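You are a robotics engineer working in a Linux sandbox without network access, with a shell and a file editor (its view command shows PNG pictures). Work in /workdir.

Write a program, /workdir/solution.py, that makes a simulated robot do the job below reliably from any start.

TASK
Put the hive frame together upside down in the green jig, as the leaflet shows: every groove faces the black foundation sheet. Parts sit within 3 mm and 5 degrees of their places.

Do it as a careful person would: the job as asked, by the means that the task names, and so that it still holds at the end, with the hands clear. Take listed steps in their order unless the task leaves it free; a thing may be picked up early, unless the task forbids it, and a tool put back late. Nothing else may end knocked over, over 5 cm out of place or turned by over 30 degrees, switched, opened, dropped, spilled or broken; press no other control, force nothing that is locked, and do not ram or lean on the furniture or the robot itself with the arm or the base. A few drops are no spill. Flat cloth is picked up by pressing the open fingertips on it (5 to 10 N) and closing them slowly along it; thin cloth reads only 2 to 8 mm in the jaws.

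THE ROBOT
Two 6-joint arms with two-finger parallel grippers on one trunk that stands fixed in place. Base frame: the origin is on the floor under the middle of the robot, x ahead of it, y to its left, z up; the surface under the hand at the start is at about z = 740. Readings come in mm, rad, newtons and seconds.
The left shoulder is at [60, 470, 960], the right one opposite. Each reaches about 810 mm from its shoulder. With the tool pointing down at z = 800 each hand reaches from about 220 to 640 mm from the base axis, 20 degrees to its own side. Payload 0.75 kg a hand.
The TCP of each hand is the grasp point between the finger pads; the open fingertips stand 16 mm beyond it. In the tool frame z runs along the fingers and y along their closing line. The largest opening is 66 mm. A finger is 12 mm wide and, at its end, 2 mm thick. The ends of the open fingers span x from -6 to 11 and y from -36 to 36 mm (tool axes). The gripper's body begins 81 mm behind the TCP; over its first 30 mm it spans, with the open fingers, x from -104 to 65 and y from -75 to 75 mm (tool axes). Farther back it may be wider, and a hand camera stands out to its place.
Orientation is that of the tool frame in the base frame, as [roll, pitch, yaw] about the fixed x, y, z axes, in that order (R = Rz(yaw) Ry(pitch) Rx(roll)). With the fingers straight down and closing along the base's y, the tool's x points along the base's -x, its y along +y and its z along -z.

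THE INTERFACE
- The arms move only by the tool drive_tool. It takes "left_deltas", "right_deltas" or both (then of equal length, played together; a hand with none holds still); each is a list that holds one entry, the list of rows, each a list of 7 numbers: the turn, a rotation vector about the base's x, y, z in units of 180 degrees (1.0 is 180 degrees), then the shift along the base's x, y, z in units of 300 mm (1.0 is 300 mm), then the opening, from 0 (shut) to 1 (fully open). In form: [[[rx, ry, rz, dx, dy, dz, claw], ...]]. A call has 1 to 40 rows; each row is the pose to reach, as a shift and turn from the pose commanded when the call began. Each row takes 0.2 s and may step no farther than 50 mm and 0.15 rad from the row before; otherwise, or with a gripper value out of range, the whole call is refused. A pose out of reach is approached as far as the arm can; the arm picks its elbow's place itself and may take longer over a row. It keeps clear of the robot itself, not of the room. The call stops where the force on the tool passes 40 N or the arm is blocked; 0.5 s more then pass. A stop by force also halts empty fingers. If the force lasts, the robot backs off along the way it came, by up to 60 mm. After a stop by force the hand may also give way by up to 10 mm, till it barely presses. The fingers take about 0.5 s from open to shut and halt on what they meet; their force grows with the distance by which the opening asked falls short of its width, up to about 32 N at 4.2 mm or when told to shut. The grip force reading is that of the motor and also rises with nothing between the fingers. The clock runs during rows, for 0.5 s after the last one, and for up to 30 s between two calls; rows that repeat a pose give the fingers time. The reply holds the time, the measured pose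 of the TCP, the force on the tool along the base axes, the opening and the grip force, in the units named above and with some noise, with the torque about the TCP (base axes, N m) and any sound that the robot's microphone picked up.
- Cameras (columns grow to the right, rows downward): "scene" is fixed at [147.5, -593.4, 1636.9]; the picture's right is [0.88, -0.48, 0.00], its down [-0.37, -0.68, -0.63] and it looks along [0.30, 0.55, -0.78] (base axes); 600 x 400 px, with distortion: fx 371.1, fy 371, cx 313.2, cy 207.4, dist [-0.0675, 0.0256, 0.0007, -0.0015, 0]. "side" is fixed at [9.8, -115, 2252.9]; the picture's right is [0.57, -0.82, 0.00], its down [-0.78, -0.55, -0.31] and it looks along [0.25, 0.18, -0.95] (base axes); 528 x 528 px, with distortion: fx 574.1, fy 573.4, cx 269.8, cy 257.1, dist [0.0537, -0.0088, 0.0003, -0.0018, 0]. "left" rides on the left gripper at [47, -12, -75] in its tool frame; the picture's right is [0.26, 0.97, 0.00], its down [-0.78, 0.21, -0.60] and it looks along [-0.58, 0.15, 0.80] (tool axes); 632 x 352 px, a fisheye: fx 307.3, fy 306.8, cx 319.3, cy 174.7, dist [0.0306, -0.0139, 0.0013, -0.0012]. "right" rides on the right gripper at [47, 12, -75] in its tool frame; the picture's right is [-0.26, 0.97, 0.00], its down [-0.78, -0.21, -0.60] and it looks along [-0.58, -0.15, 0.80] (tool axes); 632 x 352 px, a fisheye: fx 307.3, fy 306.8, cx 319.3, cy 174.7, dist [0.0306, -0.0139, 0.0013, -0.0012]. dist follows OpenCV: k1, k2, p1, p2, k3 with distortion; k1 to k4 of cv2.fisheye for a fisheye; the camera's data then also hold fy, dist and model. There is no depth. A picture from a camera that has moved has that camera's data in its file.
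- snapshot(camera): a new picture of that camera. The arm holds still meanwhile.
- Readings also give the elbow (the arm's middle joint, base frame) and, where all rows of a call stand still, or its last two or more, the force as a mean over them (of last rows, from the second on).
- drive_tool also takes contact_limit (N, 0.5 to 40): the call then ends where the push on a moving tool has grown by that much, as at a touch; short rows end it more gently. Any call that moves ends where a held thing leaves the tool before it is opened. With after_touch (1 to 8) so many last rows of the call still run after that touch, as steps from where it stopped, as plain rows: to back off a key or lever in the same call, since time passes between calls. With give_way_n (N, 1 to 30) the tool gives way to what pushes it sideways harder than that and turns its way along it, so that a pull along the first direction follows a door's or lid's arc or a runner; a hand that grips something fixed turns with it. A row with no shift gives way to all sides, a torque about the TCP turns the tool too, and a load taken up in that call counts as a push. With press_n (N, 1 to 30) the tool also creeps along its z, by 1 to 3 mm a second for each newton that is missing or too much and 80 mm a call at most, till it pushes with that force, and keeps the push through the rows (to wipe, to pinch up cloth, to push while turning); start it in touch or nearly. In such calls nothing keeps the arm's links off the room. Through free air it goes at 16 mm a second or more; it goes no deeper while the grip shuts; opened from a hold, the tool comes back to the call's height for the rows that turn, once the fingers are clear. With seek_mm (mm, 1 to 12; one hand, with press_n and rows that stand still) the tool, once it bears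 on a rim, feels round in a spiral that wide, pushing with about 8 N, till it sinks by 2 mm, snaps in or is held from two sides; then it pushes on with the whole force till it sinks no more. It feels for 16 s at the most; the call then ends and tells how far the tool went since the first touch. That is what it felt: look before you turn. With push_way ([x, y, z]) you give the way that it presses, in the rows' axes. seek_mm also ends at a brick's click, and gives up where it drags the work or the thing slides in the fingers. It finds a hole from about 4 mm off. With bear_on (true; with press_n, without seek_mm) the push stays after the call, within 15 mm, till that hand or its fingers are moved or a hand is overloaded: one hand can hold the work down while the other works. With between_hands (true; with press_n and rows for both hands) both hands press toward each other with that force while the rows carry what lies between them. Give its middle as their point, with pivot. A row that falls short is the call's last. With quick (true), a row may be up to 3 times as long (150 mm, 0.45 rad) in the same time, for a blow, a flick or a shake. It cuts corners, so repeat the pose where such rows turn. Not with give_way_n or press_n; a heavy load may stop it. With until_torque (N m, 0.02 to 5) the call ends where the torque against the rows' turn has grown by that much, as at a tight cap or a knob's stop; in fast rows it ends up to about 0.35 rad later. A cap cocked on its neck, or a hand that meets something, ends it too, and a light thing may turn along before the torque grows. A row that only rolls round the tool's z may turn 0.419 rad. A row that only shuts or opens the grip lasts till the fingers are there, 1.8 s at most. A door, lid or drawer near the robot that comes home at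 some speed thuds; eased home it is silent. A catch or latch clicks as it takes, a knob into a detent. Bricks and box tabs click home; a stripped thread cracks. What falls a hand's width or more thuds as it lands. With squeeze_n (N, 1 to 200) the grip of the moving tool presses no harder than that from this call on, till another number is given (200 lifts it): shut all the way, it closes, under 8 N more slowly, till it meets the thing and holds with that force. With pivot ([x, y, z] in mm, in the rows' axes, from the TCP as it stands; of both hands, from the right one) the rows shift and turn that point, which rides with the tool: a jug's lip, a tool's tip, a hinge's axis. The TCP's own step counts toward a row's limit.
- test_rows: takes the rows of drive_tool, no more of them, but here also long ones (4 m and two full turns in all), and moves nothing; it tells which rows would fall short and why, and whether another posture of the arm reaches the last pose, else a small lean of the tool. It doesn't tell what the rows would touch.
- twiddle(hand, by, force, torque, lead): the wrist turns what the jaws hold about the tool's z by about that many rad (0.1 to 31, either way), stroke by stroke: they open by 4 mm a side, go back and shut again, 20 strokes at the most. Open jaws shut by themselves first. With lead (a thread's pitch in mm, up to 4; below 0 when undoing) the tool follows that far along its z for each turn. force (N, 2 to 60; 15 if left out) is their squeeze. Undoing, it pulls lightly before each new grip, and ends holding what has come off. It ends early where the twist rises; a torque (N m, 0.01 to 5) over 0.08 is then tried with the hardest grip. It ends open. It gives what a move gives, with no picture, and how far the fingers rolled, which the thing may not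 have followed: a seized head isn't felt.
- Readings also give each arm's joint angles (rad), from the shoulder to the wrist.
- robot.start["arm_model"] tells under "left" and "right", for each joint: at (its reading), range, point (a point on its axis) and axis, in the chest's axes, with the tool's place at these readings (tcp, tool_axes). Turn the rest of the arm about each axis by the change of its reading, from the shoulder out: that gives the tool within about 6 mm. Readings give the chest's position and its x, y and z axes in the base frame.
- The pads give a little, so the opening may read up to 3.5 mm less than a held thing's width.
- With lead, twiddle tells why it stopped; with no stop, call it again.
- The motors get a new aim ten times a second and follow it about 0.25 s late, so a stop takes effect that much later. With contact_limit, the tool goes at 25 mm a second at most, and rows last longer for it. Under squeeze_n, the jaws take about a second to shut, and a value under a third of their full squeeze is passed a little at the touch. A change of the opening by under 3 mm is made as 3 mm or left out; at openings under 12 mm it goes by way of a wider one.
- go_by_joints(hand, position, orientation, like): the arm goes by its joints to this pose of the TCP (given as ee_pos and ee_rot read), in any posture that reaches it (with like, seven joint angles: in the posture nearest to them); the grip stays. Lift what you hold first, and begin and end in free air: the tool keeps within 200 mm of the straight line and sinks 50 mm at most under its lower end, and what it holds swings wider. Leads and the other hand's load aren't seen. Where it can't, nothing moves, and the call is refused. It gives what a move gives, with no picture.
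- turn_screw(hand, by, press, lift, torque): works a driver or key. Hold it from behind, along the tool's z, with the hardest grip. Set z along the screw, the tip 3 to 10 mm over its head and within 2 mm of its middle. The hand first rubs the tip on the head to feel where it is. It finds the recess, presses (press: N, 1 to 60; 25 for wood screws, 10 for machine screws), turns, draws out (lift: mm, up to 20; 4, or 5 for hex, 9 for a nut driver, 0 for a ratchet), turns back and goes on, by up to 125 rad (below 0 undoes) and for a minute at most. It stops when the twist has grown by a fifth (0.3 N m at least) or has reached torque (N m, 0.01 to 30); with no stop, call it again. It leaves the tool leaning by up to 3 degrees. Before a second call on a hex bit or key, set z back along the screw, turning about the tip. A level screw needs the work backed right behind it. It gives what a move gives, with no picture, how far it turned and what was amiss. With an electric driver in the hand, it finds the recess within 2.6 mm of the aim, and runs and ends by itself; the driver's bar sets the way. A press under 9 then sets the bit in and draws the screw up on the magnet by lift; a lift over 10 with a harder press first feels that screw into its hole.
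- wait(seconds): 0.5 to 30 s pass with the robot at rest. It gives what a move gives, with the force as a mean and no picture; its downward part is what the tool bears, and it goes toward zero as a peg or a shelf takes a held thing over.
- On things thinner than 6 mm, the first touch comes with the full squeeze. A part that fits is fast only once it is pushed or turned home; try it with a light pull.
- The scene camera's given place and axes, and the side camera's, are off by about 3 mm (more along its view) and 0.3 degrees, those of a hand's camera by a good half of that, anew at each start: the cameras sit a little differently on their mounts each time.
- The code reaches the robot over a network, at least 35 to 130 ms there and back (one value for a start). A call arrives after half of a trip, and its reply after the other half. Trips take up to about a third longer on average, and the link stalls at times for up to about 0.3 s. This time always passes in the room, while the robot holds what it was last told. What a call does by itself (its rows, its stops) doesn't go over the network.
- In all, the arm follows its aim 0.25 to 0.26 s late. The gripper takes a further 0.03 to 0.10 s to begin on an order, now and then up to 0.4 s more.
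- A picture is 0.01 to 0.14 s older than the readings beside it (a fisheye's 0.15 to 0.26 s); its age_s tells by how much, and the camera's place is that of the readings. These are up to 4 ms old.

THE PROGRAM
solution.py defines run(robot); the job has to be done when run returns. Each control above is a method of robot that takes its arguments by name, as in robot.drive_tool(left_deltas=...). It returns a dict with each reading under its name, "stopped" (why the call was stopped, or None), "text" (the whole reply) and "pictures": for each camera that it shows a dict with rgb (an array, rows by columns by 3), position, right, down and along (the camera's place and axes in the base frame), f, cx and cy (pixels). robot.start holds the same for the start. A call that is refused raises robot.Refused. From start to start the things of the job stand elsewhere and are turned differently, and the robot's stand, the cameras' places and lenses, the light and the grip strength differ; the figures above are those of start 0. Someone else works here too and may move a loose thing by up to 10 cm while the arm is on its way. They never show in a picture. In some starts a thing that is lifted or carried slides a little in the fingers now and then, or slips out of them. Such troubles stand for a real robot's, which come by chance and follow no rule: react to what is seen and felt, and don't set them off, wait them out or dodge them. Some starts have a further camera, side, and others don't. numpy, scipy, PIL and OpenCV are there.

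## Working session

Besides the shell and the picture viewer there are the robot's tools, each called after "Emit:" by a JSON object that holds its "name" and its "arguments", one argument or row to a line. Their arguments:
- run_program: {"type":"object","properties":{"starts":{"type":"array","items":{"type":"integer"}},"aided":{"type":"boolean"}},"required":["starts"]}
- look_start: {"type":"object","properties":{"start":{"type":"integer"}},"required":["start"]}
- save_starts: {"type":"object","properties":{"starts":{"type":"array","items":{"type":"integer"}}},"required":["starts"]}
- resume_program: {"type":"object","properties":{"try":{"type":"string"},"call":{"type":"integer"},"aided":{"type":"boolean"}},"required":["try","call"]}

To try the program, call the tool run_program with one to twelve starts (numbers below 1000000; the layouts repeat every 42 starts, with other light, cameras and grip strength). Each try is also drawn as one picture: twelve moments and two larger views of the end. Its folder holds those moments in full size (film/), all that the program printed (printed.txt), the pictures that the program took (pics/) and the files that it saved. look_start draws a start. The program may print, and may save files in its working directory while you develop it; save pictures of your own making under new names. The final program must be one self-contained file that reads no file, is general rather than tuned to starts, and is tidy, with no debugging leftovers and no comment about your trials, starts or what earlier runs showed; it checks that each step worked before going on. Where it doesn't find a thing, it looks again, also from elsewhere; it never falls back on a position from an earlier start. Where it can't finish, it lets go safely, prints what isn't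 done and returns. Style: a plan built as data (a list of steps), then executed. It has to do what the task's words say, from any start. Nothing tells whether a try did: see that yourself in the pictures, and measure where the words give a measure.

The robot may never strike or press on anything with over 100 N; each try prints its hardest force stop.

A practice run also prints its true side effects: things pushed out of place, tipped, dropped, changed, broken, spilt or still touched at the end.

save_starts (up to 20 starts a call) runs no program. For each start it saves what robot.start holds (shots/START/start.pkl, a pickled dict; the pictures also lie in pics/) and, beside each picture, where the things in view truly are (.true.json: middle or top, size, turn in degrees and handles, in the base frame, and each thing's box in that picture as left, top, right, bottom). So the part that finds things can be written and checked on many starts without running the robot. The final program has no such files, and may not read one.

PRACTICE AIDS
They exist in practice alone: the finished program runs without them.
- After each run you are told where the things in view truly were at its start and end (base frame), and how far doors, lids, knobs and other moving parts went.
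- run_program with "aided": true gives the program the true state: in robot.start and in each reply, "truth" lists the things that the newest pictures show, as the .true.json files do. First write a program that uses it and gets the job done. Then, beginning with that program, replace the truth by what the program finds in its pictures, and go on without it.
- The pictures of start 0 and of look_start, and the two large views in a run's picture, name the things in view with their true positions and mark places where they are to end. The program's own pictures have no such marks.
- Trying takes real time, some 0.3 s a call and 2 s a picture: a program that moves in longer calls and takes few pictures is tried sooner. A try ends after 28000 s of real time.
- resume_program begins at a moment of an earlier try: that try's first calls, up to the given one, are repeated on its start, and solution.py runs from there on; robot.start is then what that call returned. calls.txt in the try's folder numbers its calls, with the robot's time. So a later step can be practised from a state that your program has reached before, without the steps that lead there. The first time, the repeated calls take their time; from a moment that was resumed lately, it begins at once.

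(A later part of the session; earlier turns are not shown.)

```bash
cd /workdir; cat src/d_belief* src/e_plan*
```

```text
# ---------------------------------------------------------------------------------------------------------------------
# What is known: a Kalman filter over the arms' errors, the cameras' mounts and the things' poses

class Belief:
    """Each frame hangs on a parent (or the room) by a fixed pose and an uncertain twist."""

    WOBBLE = spread(0.003, 0.5)

    def __init__(self, frames):
        names = [(hand, part) for hand in HANDS for part in ("offset", "sag")] + list(HANDS) + list(frames)
        self.slot = {name: slice(6 * k, 6 * k + 6) for k, name in enumerate(names)}
        self.x, self.P = np.zeros(6 * len(names)), np.zeros((6 * len(names),) * 2)
        self.anchor, self.joints = {}, {}
        for hand in HANDS:
            self.loosen((hand, "offset"), np.diag([0.025, 0.025, 0.03, 0.04, 0.04, 0.04]) ** 2)
            self.loosen((hand, "sag"), np.diag([0, 0.005, 0.008, 0.02, 0.02, 0]) ** 2)
            self.reset(hand, np.eye(4), self.WOBBLE)

    def reset(self, name, T, covariance, parent=None):
        slot = self.slot[name]
        self.anchor[name] = (parent, T)
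        self.x[slot] = self.P[slot] = self.P[:, slot] = 0
        self.loosen(name, covariance)

    def loosen(self, name, covariance):
        self.P[self.slot[name], self.slot[name]] += covariance

    def set_joints(self, hand, q):
        """Take new readings; the part of the arm's error that has no model is forgotten as the arm moves."""
        travel = norm(q - self.joints.get(hand, q))
        keep, slot = np.exp(-travel / 0.5), self.slot[hand]
        self.joints[hand] = q
        self.x[slot] *= keep
        self.P[slot] *= keep
        self.P[:, slot] *= keep
        self.loosen(hand, (1 - keep ** 2) * self.WOBBLE)

    def joint_error(self, hand, q):
        return self.x[self.slot[hand, "offset"]] + self.x[self.slot[hand, "sag"]] * gravity_lever(hand, q)

    def true_joints(self, hand):
        return self.joints[hand] + self.joint_error(hand, self.joints[hand])

    def joints_for(self, hand, T):
        """The true joint angles that put the tool at T."""
        return inverse(hand, T @ inv(twist(self.x[self.slot[hand]])))

    def frame(self, name):
        """A frame's pose, and how its twist depends on the state."""
        T, B = np.eye(4), np.zeros((6, len(self.x)))
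        if name is None:
            return T, B
        parent, local = self.anchor[name]
        if name in HANDS:
            q = self.true_joints(name)
            T, J = forward(name, q), jacobian(name, q)
            B[:, self.slot[name, "offset"]], B[:, self.slot[name, "sag"]] = J, J * gravity_lever(name, q)
        else:
            T, B = self.frame(parent)
        local = local @ twist(self.x[self.slot[name]])
        B = adjoint(inv(local)) @ B
        B[:, self.slot[name]] += np.eye(6)
        return T @ local, B

    def pose(self, name):
        return self.frame(name)[0]

    def _between(self, base, name):
        (base_pose, base_B), (T, B) = self.frame(base), self.frame(name)
        T = inv(base_pose) @ T
        return T, B - adjoint(inv(T)) @ base_B

    def relative(self, base, name):
        """The pose of one frame in another, and the covariance of its twist."""
        T, B = self._between(base, name)
        return T, B @ self.P @ B.T

    def doubt(self, base, name, points):
        """Covariances, along the room's axes, of where points of one frame lie relative to another."""
        J = self.pose(name)[:3, :3] @ point_jacobian(points)
        return J @ self.relative(base, name)[1] @ J.transpose(0, 2, 1)

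    def hang(self, name, parent):
        """Let a frame ride on another parent from now on."""
        T, B = self._between(parent, name)
        change = np.eye(len(self.x))
        change[self.slot[name]] = B
        self.P = change @ self.P @ change.T
        self.anchor[name], self.x[self.slot[name]] = (parent, T), 0

    def shift(self, name, change):
        """Move a frame by a known amount, given in its own axes."""
        parent, local = self.anchor[name]
        slot, A = self.slot[name], adjoint(inv(change))
        self.anchor[name] = (parent, local @ twist(self.x[slot]) @ change)
        self.x[slot] = 0
        self.P[slot] = A @ self.P[slot]
        self.P[:, slot] = self.P[:, slot] @ A.T

    def update(self, base, name, measured, information, pull=np.zeros(6), noise=np.zeros((6, 6))):
        """Take in a measurement of one frame's pose in another."""
        before = self.x.copy()
        for _ in range(3):
            T, B = self._between(base, name)
            miss = untwist(inv(measured) @ T) + B @ (before - self.x)
            gain = self.P @ B.T @ np.linalg.inv(np.eye(6) + information @ (B @ self.P @ B.T + noise))
            self.x = before + gain @ (pull - information @ miss)
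        self.P -= gain @ information @ B @ self.P
        self.P = (self.P + self.P.T) / 2


# ---------------------------------------------------------------------------------------------------------------------
# Searching for paths, grasps, hand-overs and views. Joint angles here are true ones, not readings.

JOINT_WEIGHT = np.array([1.0, 1.0, 0.8, 0.4, 0.4, 0.25])
STAND_OFF, LEAD_IN, PATH_GAP = 50.0, 30.0, 18.0
HAND_OVER_COST, DROP_COST = 1.2, 0.035


def travel(a, b):
    return norm((a - b) * JOINT_WEIGHT)


def joint_line(hand, a, b, step):
    """Evenly spaced postures after a up to b, such that the tool moves by about `step` from one to the next."""
    T = forward(hand, np.linspace(a, b, 9))
    moves = untwist(inv(T[:-1]) @ T[1:])
    count = 8 * max(norm(moves[:, 3:]).max(), 260 * norm(moves[:, :3]).max()) / step
    return np.linspace(a, b, int(count) + 2)[1:]


def find_path(hand, start, goal, on_tool, solids, others, rng):
    """Postures to pass on the way to the goal, clear of the solids and the other balls; None if there is no way."""
    def clearance(q):
        balls = arm_balls(hand, q, on_tool)
        return balls[..., :3], np.minimum(gaps(balls, solids), ball_gaps(balls, others) - 10)

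    ends, end_gaps = clearance(np.array([start, goal]))

    def is_free(a, b):
        centres, gap = clearance(joint_line(hand, a, b, 16))
        allowed = (end_gaps[:, None] - 1.5 + 0.2 * norm(centres - ends[:, None])).min(0)
        return (gap >= np.minimum(allowed, PATH_GAP)).all()

    if is_free(start, goal):
        return [goal]
    vias = []
    for T in forward(hand, np.array([start, goal])):
        inward = unit((shoulder(hand) - T[:3, 3]) * [1, 1, 0])
        shifts = [up * UP + back * inward for up in (0, 40, 110, 190) for back in (0, 50, 130)][1:]
        vias += [inverse(hand, pose(shifts) @ T), inverse(hand, T @ lift([-50, -120]))]
    mixed = start + (goal - start) * rng.uniform(0, 1, (40, 6))
    mixed += rng.normal(size=(40, 6)) * [0.3, 0.25, 0.3, 0.3, 0.3, 0.3] + [0, -0.35, 0.1, 0, 0, 0]
    vias = np.vstack(vias + [mixed])
    vias = vias[np.isfinite(strain(vias))]
    nodes = np.vstack([start, goal, vias[clearance(vias)[1].min(1) > 6]])
    lengths, checked = travel(nodes[:, None], nodes) + 0.15, set()
    for _ in range(250):
        distances, before = dijkstra(lengths, indices=1, return_predecessors=True)
        if not np.isfinite(distances[0]):
            break
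        route = [0]
        while route[-1] != 1:
            route.append(before[route[-1]])
        for i, j in zip(route, route[1:]):
            if (i, j) not in checked and not is_free(nodes[i], nodes[j]):
                lengths[i, j] = lengths[j, i] = np.inf
                break
            checked.add((i, j))
        else:
            return list(nodes[route[1:]])
    return None


def stroke_cost(hand, stops, widths, solids):
    """What it costs to pass stacks of tool poses (stop, candidate) with the fingers just open around the widths."""
    q = inverse(hand, stops)
    strains = strain(q)
    cost = (strains.max(0) + strains.mean(0)) / 2
    cost[np.abs(np.diff(q, axis=0)).max((0, 2)) > 0.9] = np.inf
    for width in np.unique(widths):
        on_tool = gripper_balls(width + FINGER_ROOM)
        bulky = np.arange(len(on_tool) + 8) >= len(on_tool) - len(BODY_BALLS)
        tightest = np.full(len(cost), 40.0)
        for stop in q:
            some = np.isfinite(cost) & (widths == width) & (tightest > 0)
            gap = gaps(arm_balls(hand, stop[some], on_tool), solids) - np.where(bulky, 5, 1)
            tightest[some] = np.minimum(tightest[some], gap.min(1))
        cost += np.where(tightest > 0, np.clip(1 - tightest / 7, 0, 1) ** 2, np.inf)
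    return cost


def grasp_stops(tools, rise):
    """Backed off, at the part, and raised with it."""
    return np.stack([tools @ lift(-STAND_OFF), tools @ lift(-0.4 * STAND_OFF), tools]
                    + [lift(rise * share) @ tools for share in (0.25, 0.6, 1)])


def placing_costs(hand, kind, seat, grasps, solids):
    """For each grasp: the cost of the best way to seat the part, with its symmetry's index and its drop."""
    best = np.full((len(grasps.cost), 3), np.inf)
    for drop in kind.drops:
        for k, symmetry in enumerate(kind.symmetries):
            some = np.flatnonzero(best[:, 0] > DROP_COST * drop + 0.3)
            stops = grasp_stops(lift(drop) @ seat @ symmetry @ grasps.tool[some], kind.gate + LEAD_IN - drop)
            cost = stroke_cost(hand, stops, grasps.width[some], solids) + DROP_COST * drop
            better = cost < best[some, 0]
            best[some[better], 0], best[some[better], 1:] = cost[better], (k, drop)
    return best.T


def varied_best(grasps, cost, count=70):
    """The cheapest grasps, leaving out those that are much like a cheaper one; the given cost is added to theirs."""
    total = grasps.cost + cost
    order = np.argsort(total)[:np.isfinite(total).sum()]
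    tools = grasps.tool[order]
    key = np.round(np.hstack([tools[:, :3, 3] / 18, tools[:, :3, Z] * 2.5, tools[:, :3, X] * 0.7])) + 0.0
    order = order[np.sort(np.unique(key, axis=0, return_index=True)[1])[:count]]
    return Grasps(grasps.tool[order], grasps.width[order], total[order])


def gripper_gap(giver, taker):
    """How near two grippers on one part come while one arrives and the other leaves."""
    balls = [moved(g.tool @ lift([0, -22, -STAND_OFF]), gripper_balls(g.width + FINGER_ROOM)) for g in (giver, taker)]
    return min(ball_gaps(balls[0], balls[1][0]).min(), ball_gaps(balls[1][1:], balls[0][0]).min())


def find_meeting(hand, giver, taker, shape, now, solids, rng):
    """A pose for the part at which the other hand can take it over, with its cost; None if there is none."""
    count = 2500
    turns = Rotation.random(count, random_state=rng).as_matrix()
    middles = rng.uniform((330, -130, 900), (470, 130, 1100), (count, 3))
    T = pose(middles, turns) @ pose(-shape.middle)
    cost, postures = 0.002 * (middles[:, Z] - 900), []
    for name, grasp in ((hand, giver), (OTHER[hand], taker)):
        tools = T @ grasp.tool
        q = inverse(name, np.stack([tools, tools @ lift(-STAND_OFF)]))
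        twisting = np.abs((np.cross(middles - tools[:, :3, 3], UP) * tools[:, :3, Y]).sum(1))
        cost += strain(q).sum(0) + 0.25 * travel(q[0], now[name]) + 0.006 * twisting
        cost[np.abs(q[0] - q[1]).max(1) > 0.7] = np.inf
        postures.append((name, q, gripper_balls(FULL_OPENING)))
    for k in np.argsort(cost)[:min(25, np.isfinite(cost).sum())]:
        a, b = (arm_balls(name, q[:, k], on_tool) for name, q, on_tool in postures)
        part = moved(T[k], part_balls(shape))
        apart = min(ball_gaps(a[:, -8:], b).min(), ball_gaps(b[:, -8:], a).min())
        if apart > 20 and min(gaps(balls, solids).min() for balls in (a, b, part)) > 25:
            return cost[k], T[k]
    return None


def find_hand_over(hand, givers, takers, shape, now, solids, rng):
    """The cheapest (cost, giver, taker, pose of the part) among the grasps of this hand and of the other."""
    facing = givers.tool[:, :3, Z] @ takers.tool[:, :3, Z].T
    costs = givers.cost[:, None] + takers.cost + HAND_OVER_COST + 0.8 * np.maximum(facing, 0)
    best, meetings = (np.inf, None, None, None), 0
    for i, j in zip(*np.unravel_index(np.argsort(costs, axis=None)[:2500], costs.shape)):
        if costs[i, j] > best[0] - 0.2 or meetings == 14:
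            break
        giver, taker = pick_out(givers, i), pick_out(takers, j)
        gap = gripper_gap(giver, taker)
        cost = costs[i, j] + 0.05 * max(0, 26 - gap)
        if gap > 12 and cost < best[0] - 0.1:
            meetings += 1
            meeting = find_meeting(hand, giver, taker, shape, now, solids, rng)
            if meeting and cost + 0.3 * meeting[0] < best[0]:
                best = (cost + 0.3 * meeting[0], giver, taker, meeting[1])
    return best


def part_balls(shape):
    points = shape.grid(24)
    return np.column_stack([points, np.full(len(points), 2.0)])


Sight = namedtuple("Sight", "points doubts distance facing", defaults=((120, 280), None))


def doubts_after(sight, eyes, seen):
    """The covariances of the sight's points after a picture from each of the eyes."""
    lines = sight.points - eyes[:, None]
    across = np.eye(3) - unit(lines)[..., None] * unit(lines)[..., None, :]
    sharpness = seen / (0.1 + 0.0014 * norm(lines)) ** 2
    return np.linalg.inv(np.linalg.inv(sight.doubts + 1e-3 * np.eye(3)) + across * sharpness[..., None, None])


def doubt_size(doubts):
    """Root mean square deviation; height counts less."""
    return np.sqrt((np.diagonal(doubts, axis1=-2, axis2=-1) @ [1, 1, 0.25]).mean(-1))


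def rank_views(hand, lens, mount, sight, now, solids, blockers, keep_off, rng):
    """Postures, best first, from which the hand's camera sees the sight's points, with the doubts left after each."""
    count, on_tool = 5000, gripper_balls(FULL_OPENING)
    fingers = moved(inv(mount), finger_balls(FULL_OPENING))
    aims = lens.rays(rng.uniform(lens.size * [0.3, 0.15], lens.size * [0.7, 0.8], (400, 2)))
    aims = aims[~behind_balls(aims * 200, fingers, 9)]
    aims = aims[rng.integers(len(aims), size=count)]
    targets = sight.points[rng.integers(len(sight.points), size=count)]
    targets += rng.integers(2, size=(count, 1)) * (sight.points.mean(0) - targets)
    back = unit(rng.normal(size=(count, 3)))
    back[:, Z] = np.abs(back[:, Z]) + 0.2
    eyes = targets + unit(back) * rng.uniform(*sight.distance, (count, 1))
    turns = frame_along(-back, rng.normal(size=(count, 3))) @ frame_along(aims, [1, 0, 0]).transpose(0, 2, 1)
    q = np.vstack([now, inverse(hand, pose(eyes, turns) @ inv(mount))])
    q = q[np.isfinite(strain(q))]
    cameras = forward(hand, q) @ mount
    eyes, local = cameras[:, :3, 3], apply(inv(cameras), sight.points)
    seen = lens.shows(lens.project(local), 25) & (local[..., Z] > 20) & ~behind_balls(local, fingers, 6)
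    seen &= ~behind_balls(local, moved(inv(cameras), blockers), 4)
    seen &= ~behind_boxes(eyes, sight.points, [solid for solid in solids if solid is not UNSEEN])
    if sight.facing is not None:
        seen &= np.abs(unit(sight.points - eyes[:, None]) @ sight.facing) > 0.55
    after = doubts_after(sight, eyes, seen)
    cost = np.log(doubt_size(after)) + view_effort(q, now) + np.where(seen.any(1), 0, np.inf)
    order = np.argsort(cost)[:min(400, np.isfinite(cost).sum())]
    balls = arm_balls(hand, q[order], on_tool)
    order = order[(gaps(balls, solids).min(1) > 22) & (ball_gaps(balls, keep_off).min(1) > 32)]
    unlike = []
    for k in order:
        if len(unlike) < 12 and (norm(eyes[unlike] - eyes[k]) > 45).all():
            unlike.append(k)
    return list(zip(q[unlike], after[unlike]))


def view_effort(q, now):
    return 0.08 * travel(q, now) + 0.1 * strain(q)
```

```bash
cd /workdir; cat src/f_robot*
```

```text
# ---------------------------------------------------------------------------------------------------------------------
# Driving the soft arms

class Arm:
    """Turns wanted joint readings into rows, leading each joint by its sag and by the play that its friction leaves."""

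    PLAY = np.array([0.003, 0.0105, 0.007, 0.001, 0.001, 0.001])
    SAG = np.array([0, 0.0105, 0.0065, 0.02, 0.02, 0])

    def __init__(self, hand):
        self.hand = hand
        self.command, self.in_step = None, False
        self.way = np.zeros(6)
        self.asked = self.opening = FULL_OPENING

    def lead(self, q):
        return self.way * self.PLAY - self.SAG * gravity_lever(self.hand, q)

    def head(self, a, b):
        """Note which way each joint goes from one posture to the next; a joint that barely moves needs no lead."""
        self.way = np.tanh((b - a) / (0.08 * travel(a, b) + 1e-9))

    def commands(self, now, path):
        """The commands for a path of readings; each joint's play is taken up before it has to move."""
        commands = []
        for q in path:
            if travel(now, q) > 1e-4:
                self.head(now, q)
            commands += ([] if commands else [now + self.lead(now)]) + [q + self.lead(q)]
            now = q
        return commands

    def calls(self, commands):
        """The rows for the commands, call by call."""
        commands, steps = np.maximum(commands, [-9, -9, STRAIGHT_ELBOW + 0.12, -9, -9, -9]), []
        for a, b in zip([self.command, *commands], commands):
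            steps += list(joint_line(self.hand, a, b, 37))
        for first in range(0, len(steps), 40):
            origin, T = forward(self.hand, self.command), forward(self.hand, np.array(steps[first:first + 40]))
            turns = Rotation.from_matrix(T[:, :3, :3] @ origin[:3, :3].T).as_rotvec() / np.pi
            rows = np.column_stack([turns, (T - origin)[:, :3, 3] / 300, np.full(len(T), self.asked / FULL_OPENING)])
            self.command = steps[first:first + 40][-1]
            yield rows.tolist()


def tool_reading(reply, hand):
    return pose(reply[hand + "_ee_pos"], Rotation.from_euler("xyz", reply[hand + "_ee_rot"]).as_matrix())


class Cell:
    """The robot with what it knows of its work place: moving, looking and gripping."""

    def __init__(self, robot):
        self.robot, self.rng = robot, np.random.default_rng(0)
        pictures = robot.start["pictures"]
        self.fixed_cameras = [name for name in pictures if name not in HANDS]
        self.belief = Belief(list(SHAPES) + [(name, "camera") for name in pictures])
        self.arms = {hand: Arm(hand) for hand in HANDS}
        self.lenses = {name: Lens(data) for name, data in pictures.items()}
        self.mounts, self.greys = {}, {}
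        self.known, self.held, self.grooves = [], {}, {}
        self.surveyed, self.reserved = False, {}
        self.read(robot.start)
        for name, data in pictures.items():
            if name in HANDS:
                self.mounts[name] = inv(tool_reading(robot.start, name)) @ camera_pose(data)
                self.belief.reset((name, "camera"), self.mounts[name], spread(0.003, (1.2, 1.2, 1.8)), name)
            else:
                self.belief.reset((name, "camera"), camera_pose(data), spread(0.005, (3, 3, 6)))

    def read(self, reply):
        for hand, arm in self.arms.items():
            self.belief.set_joints(hand, inverse(hand, tool_reading(reply, hand)))
            arm.opening = reply[hand + "_opening"]

    # The model of the room

    def solids(self, *left_out):
        things = [(self.belief.pose(name), SHAPES[name].boxes) for name in self.known if name not in left_out]
        return [FURNITURE] + things + ([] if self.surveyed else [UNSEEN])

    def balls(self, hand):
        return arm_balls(hand, self.belief.true_joints(hand), gripper_balls(self.arms[hand].opening))

    def load(self, hand):
        """The balls of the gripper and of what it holds."""
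        balls = gripper_balls(max(self.arms[hand].opening, self.arms[hand].asked))
        if hand not in self.held:
            return balls
        return np.vstack([balls, moved(self.in_hand(hand), part_balls(SHAPES[self.held[hand]]))])

    def in_hand(self, hand):
        return self.belief.relative(hand, self.held[hand])[0]

    # Moving

    def drive(self, hand, commands):
        """Send commands; False if the arm was stopped on the way."""
        arm, arrived = self.arms[hand], True
        for rows in arm.calls(commands):
            reply = self.robot.drive_tool(**{hand + "_deltas": [rows]})
            self.read(reply)
            if reply["stopped"] or "out of reach" in reply["text"]:
                arm.command, arm.way, arm.in_step, arrived = self.belief.joints[hand], np.zeros(6), False, False
                break
        for holder, part in list(self.held.items()):
            if self.arms[holder].opening < 0.3 * KINDS[part].grasps.width.min():
                del self.held[holder]
                self.forget(part)
                raise Setback(f"the {part} left the {holder} hand")
        return arrived

    def follow(self, hand, path):
        """Pass true joint angles."""
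        arm, path = self.arms[hand], np.array(path)
        readings = path - self.belief.joint_error(hand, path)
        if not self.drive(hand, arm.commands(self.belief.joints[hand], [*readings, readings[-1]])):
            raise Setback(f"the {hand} arm was stopped")

    def get_in_step(self, hand):
        """Make the commanded pose a known one."""
        arm = self.arms[hand]
        if not arm.in_step:
            q = self.belief.joints[hand]
            arm.command = q + arm.lead(q)
            T = forward(hand, arm.command)
            self.read(self.robot.go_by_joints(hand=hand, position=T[:3, 3].tolist(), like=np.insert(q, 2, 0).tolist(),
                                              orientation=Rotation.from_matrix(T[:3, :3]).as_euler("xyz").tolist()))
            arm.in_step = True

    def path_to(self, hand, goal):
        return find_path(hand, self.belief.true_joints(hand), goal, self.load(hand), self.solids(self.held.get(hand)),
                         self.balls(OTHER[hand]), self.rng)

    def pass_through(self, hand, corners):
        self.get_in_step(hand)
        path = [self.belief.true_joints(hand)]
        for corner in corners:
            path += [*joint_line(hand, path[-1], corner, 26 if hand in self.held else 34), corner]
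        self.follow(hand, path[1:])

    def go(self, hand, goal):
        """Go round all things to a posture; an idle other arm makes way."""
        other = OTHER[hand]
        crowded = ball_gaps(arm_balls(hand, goal, self.load(hand)), self.balls(other)).min() < 45
        if crowded and other not in self.held:
            self.park(other)
        corners = self.path_to(hand, goal)
        if corners is None and other not in self.held:
            self.park(other)
            corners = self.path_to(hand, goal)
        if corners is None:
            raise Setback(f"no way for the {hand} arm")
        self.pass_through(hand, corners)

    def park(self, hand):
        goal = np.array([0.35, -0.2, 1.6, 0.0, 1.4, 0.0])
        corners = self.path_to(hand, goal)
        if corners is None:
            raise Setback(f"no way back for the {hand} arm")
        self.pass_through(hand, corners)

    def slide(self, hand, T, step=8.0):
        """Move the tool straight to T."""
        start = self.belief.pose(hand)
        change = untwist(inv(start) @ T)
        count = int(max(norm(change[3:]), 200 * norm(change[:3])) / step) + 1
        path = self.belief.joints_for(hand, start @ twist(np.outer(np.arange(1, count + 1) / count, change)))
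        if np.abs(np.diff(np.vstack([self.belief.true_joints(hand), path]), axis=0)).max() > 0.6:
            raise Setback(f"the {hand} arm can't move straight there")
        self.follow(hand, path)

    def nudge(self, hand, step, correction):
        """Take a short, slow step along the room's axes, and move the command by a small correction on the way."""
        arm, q = self.arms[hand], self.belief.joints[hand]
        ahead, lead = inverse(hand, pose(step) @ forward(hand, q)), arm.lead(q)
        arm.head(q, ahead)
        goal = inverse(hand, pose(step) @ correction @ forward(hand, arm.command)) + arm.lead(ahead) - lead
        return self.drive(hand, [*joint_line(hand, arm.command, goal, 1.6), goal])

    def creep(self, hand, T, onward, points=np.zeros((1, 3)), tolerance=1.2, steering=12.0):
        """Go onward to T in short steps, steering points of the tool into line by so much at most. False if held up."""
        steered, turned, lag = np.zeros(3), np.zeros(3), 0.0
        for _ in range(70):
            now = self.belief.pose(hand)
            places = apply(now, points)
            miss = apply(T, points) - places
            ahead, aside = miss.mean(0) @ onward, miss - np.outer(miss @ onward, onward)
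            if ahead < 1.0:
                return True
            step = min(ahead, 3 if norm(aside).max() > tolerance and steering > 5 else 7)
            steer = steered + 0.85 * shrunk(aside.mean(0), 0.25 * tolerance)
            turn = turned + 0.6 * shrunk(untwist(T @ inv(now))[:3], 0.004 * tolerance)
            steer, turn = steer - shrunk(steer, steering), turn - shrunk(turn, steering / 150)
            correction = twist(np.r_[turn - turned, np.cross(places.mean(0), turn - turned) + steer - steered])
            if not self.nudge(hand, step * onward, correction):
                break
            steered, turned = steer, turn
            lag = max(0.0, lag + step - (apply(self.belief.pose(hand), points) - places).mean(0) @ onward)
            if lag > 6 + steering:
                break
        return False

    def stir(self, hand):
        """Ease off upward with two small level circles."""
        angles = np.linspace(0, 4 * np.pi, 25)
        shifts = about(Z, angles)[..., X] * 4 * np.sin(angles / 4)[:, None] + np.linspace(0, 5 * UP, 25)
        self.drive(hand, inverse(hand, pose(shifts) @ forward(hand, self.arms[hand].command)))

    def set_opening(self, hand, opening):
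        arm = self.arms[hand]
        if opening != arm.asked:
            arm.asked = min(opening, FULL_OPENING)
            self.drive(hand, [arm.command] * 4)

    # Looking

    def snap(self, camera):
        data = self.robot.snapshot(camera=camera)["pictures"][camera]
        if camera in HANDS:
            self.belief.set_joints(camera, inverse(camera, camera_pose(data) @ inv(self.mounts[camera])))
        return self.develop(camera, data)

    def develop(self, camera, data):
        picture = Picture(data, self.belief.pose((camera, "camera")), self.blockers(self.belief, camera),
                          self.greys.get(camera))
        self.greys[camera] = picture.grey
        return picture

    def blockers(self, belief, camera):
        """The balls of the arms in a camera's frame."""
        balls = [moved(belief.pose(hand), finger_balls(self.arms[hand].opening)) if hand == camera
                 else self.balls(hand) for hand in HANDS]
        return moved(inv(belief.pose((camera, "camera"))), np.vstack(balls))

    def scene(self, belief, camera, left_out):
        to_camera = inv(belief.pose((camera, "camera")))
        return [(SHAPES[name], to_camera @ belief.pose(name)) for name in self.known if name != left_out]

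    def slack(self, name, turn, shift):
        """A covariance for how a thing may have slid: between the pads if it is held, else on what it stands on."""
        for hand, part in self.held.items():
            if part == name:
                return spread(turn * np.array([0.15, 1, 0.15]), shift * np.array([1, 0.05, 1]), inv(self.in_hand(hand)))
        level = pose(SHAPES[name].middle, self.belief.pose(name)[:3, :3].T)
        return spread(turn * np.array([0.4, 0.4, 1]), shift * np.array([1, 1, 0.4]), level)

    def measure(self, camera, picture, name):
        """Fit one thing to a picture. True if it is there, False if it is not, None if the picture doesn't tell."""
        eye, others = (camera, "camera"), self.scene(self.belief, camera, name)
        guess, covariance = self.belief.relative(eye, name)
        slacks = [0] if name == "jig" else [0, self.slack(name, 0.04, 3), self.slack(name, 0.15, 10)]
        best, fits = None, []
        for doubt, slack in enumerate(slacks):
            fit = fit_shape(picture, SHAPES[name], guess, covariance + slack, others, self.rng)
            if fit is None:
                break
            fits.append(fit)
            merit = fit.matched - 0.07 * doubt
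            if merit > 0.5 and fit.filled > 0.7 and surprise(fit, guess, covariance + slack) < 30:
                if best is None or merit > best[0]:
                    best = (merit, fit, slack)
                if best[0] > 0.72:
                    break
        if best is None:
            return False if fits and fits[0].seen > 60 and fits[0].matched < 0.35 else None
        _, fit, slack = best
        self.belief.loosen(name, slack)
        self.belief.update(eye, name, fit.pose, fit.information, fit.pull, fit.noise)
        if name in KINDS and KINDS[name].groove:
            self.weigh_groove(name, groove_evidence(picture, SHAPES[name], KINDS[name].groove, fit.pose, others))
        return True

    def weigh_groove(self, name, evidence):
        """Turn the part over in the model when most pictures have its groove on the other face."""
        self.grooves[name] = self.grooves.get(name, 0) + evidence
        if self.grooves[name] < 0:
            self.belief.shift(name, half_turn(SHAPES[name], KINDS[name].groove.along))
            self.grooves[name] *= -1

    def look(self, camera, names, picture=None):
        picture = picture or self.snap(camera)
        names = [name for name in dict.fromkeys(["jig", *names]) if name in self.known]
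        return {name: self.measure(camera, picture, name) for name in names}

    def foresee(self, hand, q, names):
        """The belief as it should be after a picture of some things from the posture q."""
        belief, eye = copy.deepcopy(self.belief), (hand, "camera")
        belief.set_joints(hand, q - belief.joint_error(hand, q))
        view = View(self.lenses[hand], self.blockers(belief, hand))
        for name in names:
            T = belief.relative(eye, name)[0]
            edges = outline(view, SHAPES[name], T, self.scene(belief, hand, name))
            if not too_few(edges):
                downward = unit(belief.pose(eye)[:3, 3] - apply(belief.pose(name), edges.points))[:, Z]
                weight = np.where(edges.crease, 0.1, 0.5) * np.clip(downward / 0.55, 0.4, 1) ** 2
                information, _ = edge_information(view.lens, T, edges, weight, 0 * weight)
                belief.update(eye, name, T, information, noise=fit_noise(T, edges))
        return belief

    def viewpoints(self, hand, sight):
        self.set_opening(hand, FULL_OPENING)
        other = self.balls(OTHER[hand])
        keep_off = np.vstack([other, self.reserved.get(OTHER[hand], other)])
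        return rank_views(hand, self.lenses[hand], self.belief.relative(hand, (hand, "camera"))[0], sight,
                          self.belief.true_joints(hand), self.solids(), other, keep_off, self.rng)

    def try_to_go(self, hand, q):
        if travel(q, self.belief.true_joints(hand)) > 0:
            corners = self.path_to(hand, q)
            if corners is None:
                return False
            self.pass_through(hand, corners)
        return True

    def aim(self, hand, sight, names, doubts, worth=np.inf):
        """Put the camera where a picture of some things leaves the least doubts(belief). With `worth`, it has to be
        a new place that leaves less than that."""
        now, options = self.belief.true_joints(hand), []
        for q, _ in self.viewpoints(hand, sight):
            left = doubt_size(doubts(self.foresee(hand, q, names)))
            if worth == np.inf or (left < worth and travel(q, now) > 0.15):
                options.append((np.log(left) + view_effort(q, now), q))
        return any(self.try_to_go(hand, q) for _, q in sorted(options, key=lambda option: option[0])[:4])

    def add(self, name, T, turn, shift):
        """Take a thing as standing at about T; turn and shift are deviations along the room's axes."""
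        self.belief.reset(name, T, spread(turn, shift, pose(SHAPES[name].middle, T[:3, :3].T)))
        self.grooves.pop(name, None)
        if name not in self.known:
            self.known.append(name)

    def forget(self, name):
        if name in self.known:
            self.known.remove(name)

    # Gripping

    def grip(self, hand, part, width):
        """Shut the fingers on a part; the pads centre and align it. False if they don't find it."""
        self.set_opening(hand, 0)
        if not max(width - 4, 0.3 * width) < self.arms[hand].opening < width + 2.5:
            return False
        self.belief.hang(part, hand)
        T, middle = self.belief.relative(hand, part)[0], SHAPES[part].middle
        self.belief.loosen(part, spread((0.04, 0.015, 0.04), (0.7, 3, 0.7), inv(T)))
        normal = T[:3, np.abs(T[Y, :3]).argmax()]
        T = twist(np.r_[np.cross(normal * np.sign(normal[Y]), [0, 1, 0]), 0, 0, 0]) @ T
        T[Y, 3] -= apply(T, [middle])[0, Y]
        to_tool = adjoint(T)
        self.belief.update(hand, part, T, to_tool.T @ np.diag([1, 0, 1, 0, 0, 0] / np.float64(0.012 ** 2)
                                                              + [0, 0, 0, 0, 1 / 0.4 ** 2, 0]) @ to_tool)
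        self.held = {hand: part}
        return True
```

```bash
cd /workdir; cat src/g_job*
```

```text
# ---------------------------------------------------------------------------------------------------------------------
# The job

END_SIDES = {"end bar A": 1, "end bar B": -1}
AREAS = {"middle": box((500, 620), (-160, -50, 60, 170), (TABLE_Z,)),
         "right": box((380, 520, 660), (-480, -380, -280, -170), (TABLE_Z,)),
         "left": box((380, 520, 660), (160, 270, 380, 490), (TABLE_Z + 50,))}
ANY_YAW = np.radians(np.arange(0, 360, 5))
YAWS = {"jig": ANY_YAW[:36], "leaflet": ANY_YAW[44:65]}


class Job(Cell):
    """The steps of the assembly."""

    def __init__(self, robot):
        super().__init__(robot)
        self.placed, self.taken = [], set()

    # Finding things

    def sweep(self, hand, area, count):
        """Pictures of an area from well above it, each with its camera's pose."""
        views, doubts = [], np.tile(400 * np.eye(3), (len(area), 1, 1))
        for _ in range(count):
            for q, after in self.viewpoints(hand, Sight(area, doubts, (330, 460)))[:5]:
                if self.try_to_go(hand, q):
                    doubts, picture = after, self.snap(hand)
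                    self.look(hand, [], picture)
                    views.append((picture, self.belief.pose((hand, "camera"))))
                    break
        return views

    def fixed_views(self):
        return [(self.snap(camera), self.belief.pose((camera, "camera"))) for camera in self.fixed_cameras]

    def search(self, views, members, yaws=ANY_YAW, count=1):
        known = [(SHAPES[name], self.belief.pose(name)) for name in self.known if name not in members]
        return search_table(views, [(SHAPES[name], T) for name, T in members.items()], known, yaws, count)

    def find_group(self, group, views):
        members = {name: T for name, T in GROUPS[group].items() if name not in self.taken}
        score, T = self.search(views, members, YAWS.get(group, ANY_YAW))[0]
        if score < 0.3:
            return False
        for name, local in members.items():
            tilt = 0.015 if name in (*END_BARS, "sheet", "leaflet") else 0.002
            self.add(name, T @ local, (tilt, tilt, 0.06), (15, 15, 0.3) if group in YAWS else (6, 6, 0.4))
        return True

    def find_jig(self):
        """Find the jig, and from it the first estimate of each arm's errors."""
        for _ in range(4):
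            self.forget("jig")
            views = {}
            for hand in HANDS:
                self.get_in_step(hand)
                views.update(zip([hand], self.sweep(hand, AREAS["middle"], 1)))
            views = {**dict(zip(self.fixed_cameras, self.fixed_views())), **views}
            if self.find_group("jig", list(views.values())):
                seen = {camera: self.look(camera, [], picture)["jig"] for camera, (picture, _) in views.items()}
                if all(seen.get(hand) for hand in HANDS):
                    return
        raise Setback("the jig was not found")

    def survey(self):
        """Find the rest and the rack with their parts, and the leaflet."""
        missing = ["leaflet", "rest", "rack"]
        views = []
        for _ in range(3):
            for hand in HANDS:
                views += self.sweep(hand, AREAS["middle"], 1) + self.sweep(hand, AREAS[hand], 2)
            fixed = self.fixed_views()
            views += fixed
            missing = [group for group in missing if not self.find_group(group, views)]
            if not missing:
                for camera, (picture, _) in zip(self.fixed_cameras, fixed):
                    self.look(camera, ["leaflet"], picture)
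                self.surveyed = True
                return
        raise Setback("not found: " + ", ".join(missing))

    def company(self, part):
        """The things to fit along with a part: those in the jig, and those that it came with."""
        group = next(names for names in GROUPS.values() if part in names)
        return ["jig", *self.placed, part] + [name for name in group if part not in self.taken and name not in self.taken]

    def key_points(self, part):
        shape = SHAPES[part]
        reach = 0.85 * (shape.high - shape.middle)
        return np.unique(shape.middle + box(*((-r, r) if r > 50 else (0,) for r in reach)), axis=0)

    def inspect(self, hand, part):
        """Look at a part until its place and the side of its groove are clear. False if it is not there."""
        groove, points, seen = KINDS[part].groove, self.key_points(part), False

        def doubts(belief):
            return belief.doubt(hand, part, points)

        for count in range(4):
            T = self.belief.pose(part)
            unsure = groove is not None and self.grooves.get(part, 0) < 0.7
            if seen and not unsure and doubt_size(doubts(self.belief)) < 3:
                break
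            sight = Sight(apply(T, points), doubts(self.belief) + np.eye(3), (150, 300),
                          T[:3, :3] @ groove.facing if unsure else None)
            if self.aim(hand, sight, [part], doubts, 1e3 if count else np.inf):
                there = self.look(hand, self.company(part))[part]
                if there is False and not seen:
                    return False
                seen = seen or there
        return bool(seen)

    def nearer_hand(self, part):
        return min(HANDS, key=lambda hand: norm(self.belief.pose(part)[:3, 3] - shoulder(hand)))

    def locate(self, part):
        if part not in self.known or not self.inspect(self.nearer_hand(part), part):
            self.rediscover(part)

    def rediscover(self, part):
        """Search for a part that is not where it was: with the things that it came with, else lying on the table."""
        group = next(group for group, names in GROUPS.items() if part in names)
        hand, last = self.nearer_hand(part), self.belief.pose(part)[:3, 3] * [1, 1, 0] + TABLE_Z * UP
        self.forget(part)
        self.park(OTHER[hand])
        views = self.sweep(hand, last + box((-140, 0, 140), (-140, 0, 140), (20,)), 3) + self.fixed_views()
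        if part not in self.taken and self.find_group(group, views) and self.inspect(self.nearer_hand(part), part):
            return
        self.forget(part)
        self.taken.add(part)
        places = [(score, T @ lying) for lying in lying_poses(SHAPES[part])
                  for score, T in self.search(views, {part: lying}, count=2)]
        for score, T in sorted(places, key=lambda place: -place[0])[:4]:
            if score > 0.25:
                self.add(part, T, (0.03, 0.03, 0.06), (6, 6, 3))
                if self.inspect(self.nearer_hand(part), part):
                    return
                self.forget(part)
        raise Setback(f"the {part} was not found")

    # Where the parts belong

    def seat(self, part, height=0.0):
        """The pose for a part at a height over its seat, in line with what it has to enter."""
        jig = self.belief.pose("jig")
        if part == "top bar":
            return jig @ lift(height)
        if part in END_BARS:
            side = END_SIDES[part]
            necks = apply(self.belief.relative("jig", "top bar")[0], [(-SLOT_X, 0, 0), (SLOT_X, 0, 0)])
            return jig @ pose((side * SLOT_X, necks[(side * necks[:, X]).argmax(), Y], height), about(Z, -side * np.pi / 2))
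        z = NOTCH_Z if part == "bottom bar" else min(SHEET_Z + height, NOTCH_Z)
        left, right = (apply(self.belief.relative("jig", name)[0], [(0, 0, z)])[0] for name in END_BARS)
        turn = about(Z, np.arctan2(*(left - right)[[Y, X]]))
        return jig @ pose((*(left + right)[:2] / 2, height + (NOTCH_Z if part == "bottom bar" else SHEET_Z)), turn)

    def mates(self, part):
        """What the part has to enter."""
        return ["jig"] if part == "top bar" else ["top bar"] if part in END_BARS else list(END_BARS)

    def offset_from(self, part, T):
        """How far the part's middle is off the pose T, along the room's axes, and by what angle it is turned."""
        middle, actual = [SHAPES[part].middle], self.belief.pose(part)
        turn = min(norm(untwist(inv(T @ symmetry) @ actual)[:3]) for symmetry in KINDS[part].symmetries)
        return (apply(actual, middle) - apply(T, middle))[0], turn

    def is_seated(self, part):
        shift, turn = self.offset_from(part, self.seat(part))
        return norm(shift) < 2.5 and turn < 0.07

    # Choosing grasps

    def rise(self, part):
        """How far a part has to be lifted to come clear."""
        balls, solids = moved(self.belief.pose(part), part_balls(SHAPES[part])), self.solids(part)
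        return next((h for h in range(40, 170, 10) if gaps(moved(lift(h), balls), solids).min() > 14), 170)

    def postures(self):
        return {hand: self.belief.true_joints(hand) for hand in HANDS}

    def placing(self, hand, part, grasps):
        return placing_costs(hand, KINDS[part], self.seat(part), grasps, self.solids(part))

    def choose_grasp(self, part):
        """The hand and grasp with which the part gets home most easily, be it by way of the other hand."""
        grasps, solids = KINDS[part].grasps, self.solids(part)
        stops = grasp_stops(self.belief.pose(part) @ grasps.tool, self.rise(part))
        picking = {hand: stroke_cost(hand, stops, grasps.width, solids) for hand in HANDS}
        placing = {hand: self.placing(hand, part, grasps)[0] for hand in HANDS}
        options = []
        for hand in HANDS:
            for onward in (placing[hand], 20):
                total = grasps.cost + picking[hand] + onward
                options.append((total.min(), hand, pick_out(grasps, total.argmin())))
        for hand in HANDS:
            givers, takers = varied_best(grasps, picking[hand]), varied_best(grasps, placing[OTHER[hand]])
            least = givers.cost.min(initial=np.inf) + takers.cost.min(initial=np.inf) + HAND_OVER_COST
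            if least < min(option[0] for option in options):
                cost, giver, _, _ = find_hand_over(hand, givers, takers, SHAPES[part], self.postures(), solids, self.rng)
                options.append((cost, hand, giver))
        cost, hand, grasp = min(options, key=lambda option: option[0])
        if not np.isfinite(cost):
            raise Setback(f"the {part} can't be gripped where it is")
        return hand, grasp

    def own_grasp(self, hand):
        return Grasps(inv(self.in_hand(hand))[None], np.array([self.arms[hand].opening + 0.6]), np.zeros(1))

    def choose_hand_over(self, hand, part, direct_cost):
        """The other hand's grasp and the pose at which to pass the part, if that is better than the direct way."""
        if direct_cost < HAND_OVER_COST + 0.5:
            return None
        grasps, own = KINDS[part].grasps, self.own_grasp(hand)
        setting = (SHAPES[part], self.postures(), self.solids(part), self.rng)
        takers = varied_best(grasps, self.placing(OTHER[hand], part, grasps)[0], 200)
        cost, _, taker, T = find_hand_over(hand, own, takers, *setting)
        if not np.isfinite(min(cost, direct_cost)):
            finals = varied_best(grasps, self.placing(hand, part, grasps)[0], 4)
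            middles = varied_best(grasps, self.rng.uniform(0, 1, len(grasps.cost)), 200)
            passable = [any(gripper_gap(pick_out(middles, i), pick_out(finals, j)) > 16 for j in range(len(finals.cost)))
                        for i in range(len(middles.cost))]
            cost, _, taker, T = find_hand_over(hand, own, pick_out(middles, np.array(passable)), *setting)
        return (taker, T) if cost < direct_cost - 0.5 else None

    # Handling a part

    def close_in(self, hand, part, grasp):
        """Bring the fingers round a part and shut them."""
        def tool(back):
            return self.belief.pose(part) @ grasp.tool @ lift(-back)

        self.set_opening(hand, FULL_OPENING)
        self.go(hand, self.belief.joints_for(hand, tool(STAND_OFF)))
        expected = tool(0)
        if self.look(hand, self.company(part))[part] is False or norm((tool(0) - expected)[:3, 3]) > 15:
            raise Setback(f"the {part} is not where it was")
        self.set_opening(hand, grasp.width + FINGER_ROOM)
        if not (self.creep(hand, tool(0), tool(0)[:3, Z]) and self.grip(hand, part, grasp.width)):
            self.let_go(hand, grasp.width)
            raise Setback(f"the {hand} hand missed the {part}")

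    def let_go(self, hand, width):
        self.set_opening(hand, width + FINGER_ROOM)
        self.slide(hand, self.belief.pose(hand) @ lift(-STAND_OFF))

    def pick(self, part):
        hand, grasp = self.choose_grasp(part)
        rise, neighbours = self.rise(part), [name for name in self.company(part)[1:] if name in self.known]
        self.close_in(hand, part, grasp)
        self.taken.add(part)
        self.slide(hand, lift(rise) @ self.belief.pose(hand))
        for name in neighbours:
            self.belief.loosen(name, self.slack(name, 0.01, 0.3 if name in self.placed else 2))
        self.look(hand, neighbours)

    def hand_over(self, hand, part, taker, T):
        other, width = OTHER[hand], self.own_grasp(hand).width[0]
        self.go(hand, self.belief.joints_for(hand, T @ inv(self.in_hand(hand))))
        self.belief.loosen(part, self.slack(part, 0.04, 2))
        self.look(hand, [part])
        if not self.inspect(other, part):
            raise Setback(f"the {part} was not seen in the {hand} hand")
        if gripper_gap(pick_out(self.own_grasp(hand), 0), taker) < 7:
            raise Setback(f"the {part} has slid too far in the {hand} hand")
        self.close_in(other, part, taker)
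        self.let_go(hand, width)

    def watch(self, hand, part, accuracy, looks):
        """Let the hand look, from where it tells most, at the part's tips and at what they have to enter."""
        tips, names, seen = KINDS[part].tips, self.company(part), False

        def doubts(belief):
            return np.array([min((belief.doubt(mate, part, tip[None])[0] for mate in self.mates(part)), key=np.trace)
                             for tip in tips])

        for count in range(looks):
            now = doubts(self.belief)
            if seen and doubt_size(now) < accuracy:
                break
            points = apply(self.belief.pose(part), tips)
            sight = Sight(np.vstack([points + 15 * UP, points - 25 * UP]), np.vstack([now, now]))
            if self.aim(hand, sight, names, doubts, 0.9 * doubt_size(now) if seen else 1e3 if count else np.inf):
                seen = self.look(hand, names)[part] or seen
            elif seen:
                break
        return seen

    def carrying(self, hand, part, height):
        """The tool's pose that holds the part at a height over its seat."""
        return self.seat(part, height) @ inv(self.in_hand(hand))

    def descend(self, hand, part, height, tolerance, steering):
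        return self.creep(hand, self.carrying(hand, part, height), -UP, apply(self.in_hand(hand), KINDS[part].tips),
                          tolerance, steering)

    def line_up(self, hand, part):
        """Bring the part's tips just over their places, under the eyes of both hands."""
        tips, gate = KINDS[part].tips, KINDS[part].gate
        for attempt in range(3):
            if attempt:
                self.slide(hand, self.carrying(hand, part, gate + LEAD_IN))
            for height in (gate + 9, gate):
                self.descend(hand, part, height, 0.6, 12)
                self.belief.loosen(part, self.slack(part, 0.003, 0.2))
                for camera in HANDS:
                    self.look(camera, self.company(part))
            miss = apply(self.belief.pose(part), tips) - apply(self.seat(part, gate), tips)
            if norm(miss[:, :2]).max() < 1.1:
                break

    def lower(self, hand, part, drop):
        """Lower the part to the drop, with a slight stirring where it catches. False if it doesn't get there."""
        for _ in range(3):
            if self.descend(hand, part, drop, 1.5, 2.5):
                break
            self.stir(hand)
        self.belief.loosen(part, self.slack(part, 0.015, 1))
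        self.jostle()
        self.look(hand, self.company(part))
        self.watch(OTHER[hand], part, 1.0, 2)
        tips = KINDS[part].tips
        return (apply(self.belief.pose(part), tips) - apply(self.seat(part, drop), tips))[:, Z].max() < 4

    def jostle(self):
        """Allow for the parts in the jig having been nudged."""
        for name in self.placed:
            turn, shift = ((0.001, 0.001, 0.003), 0.3) if name == "top bar" else (0.01, 0.3)
            self.belief.loosen(name, spread(turn, shift))

    def put(self, hand, part, symmetry):
        kind, other = KINDS[part], OTHER[hand]
        self.belief.shift(part, kind.symmetries[symmetry])
        stops = grasp_stops(self.carrying(hand, part, 0), kind.gate + LEAD_IN)
        self.reserved = {hand: arm_balls(hand, inverse(hand, stops), self.load(hand)).reshape(-1, 4)}
        if ball_gaps(self.balls(other), self.reserved[hand]).min() < 30:
            self.park(other)
        self.go(hand, self.belief.joints_for(hand, self.carrying(hand, part, kind.gate + LEAD_IN)))
        self.belief.loosen(part, self.slack(part, 0.04, 2))
        self.look(hand, self.company(part))
        if not self.watch(other, part, 0.45, 4):
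            raise Setback(f"the {part} was not seen in the {hand} hand")
        (cost,), _, (drop,) = placing_costs(hand, kind._replace(symmetries=[np.eye(4)]), self.seat(part),
                                            self.own_grasp(hand), self.solids(part))
        if not np.isfinite(cost):
            raise Setback(f"the {part} has slid too far in the {hand} hand")
        self.line_up(hand, part)
        if not self.lower(hand, part, drop):
            self.slide(hand, self.carrying(hand, part, kind.gate + LEAD_IN))
            raise Setback(f"the {part} did not go in")
        width = self.own_grasp(hand).width[0]
        self.held = {}
        self.belief.hang(part, None)
        self.belief.shift(part, inv(self.belief.pose(part)) @ self.seat(part))
        self.belief.loosen(part, spread(0.02, (1.5, 1.5, 2 + 0.5 * drop)))
        self.let_go(hand, width)
        self.reserved = {}
        self.jostle()
        self.look(hand, self.company(part))
        if not self.watch(other, part, 0.5, 3):
            raise Setback(f"the {part} was not seen in its seat")

    def bring(self, part):
        """Get the part from wherever it is into its seat."""
        if not self.held:
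            self.locate(part)
            if self.is_seated(part):
                return
            self.pick(part)
        for _ in range(3):
            hand, = self.held
            (cost,), (symmetry,), _ = self.placing(hand, part, self.own_grasp(hand))
            passing = self.choose_hand_over(hand, part, cost)
            if passing:
                self.hand_over(hand, part, *passing)
            elif np.isfinite(cost):
                self.put(hand, part, int(symmetry))
                return
        raise Setback(f"no hand can take the {part} to its seat")

    def fit(self, part):
        for _ in range(6):
            try:
                self.bring(part)
                if self.is_seated(part):
                    self.placed.append(part)
                    return
            except Setback as setback:
                print(f"{part}: {setback}")
                self.reserved = {}
        raise Setback(f"the {part} is not in its seat")

    def stand_back(self):
        for hand in HANDS:
            self.park(hand)


PLAN = [
    ("find the jig", Job.find_jig),
    ("find the parts", Job.survey),
    ("lay in the top bar", Job.fit, "top bar"),
    ("stand the left end bar on it", Job.fit, "end bar A"),
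    ("stand the right end bar on it", Job.fit, "end bar B"),
    ("slide in the sheet", Job.fit, "sheet"),
    ("set the bottom bar on top", Job.fit, "bottom bar"),
    ("take the hands away", Job.stand_back),
]


def run(robot):
    job = Job(robot)
    for number, (_, step, *arguments) in enumerate(PLAN):
        try:
            step(job, *arguments)
        except (Setback, robot.Refused) as reason:
            print(f"Stopped: {reason}. Not done: {'; '.join(title for title, *_ in PLAN[number:])}.")
            return
    print("The frame is together.")
```

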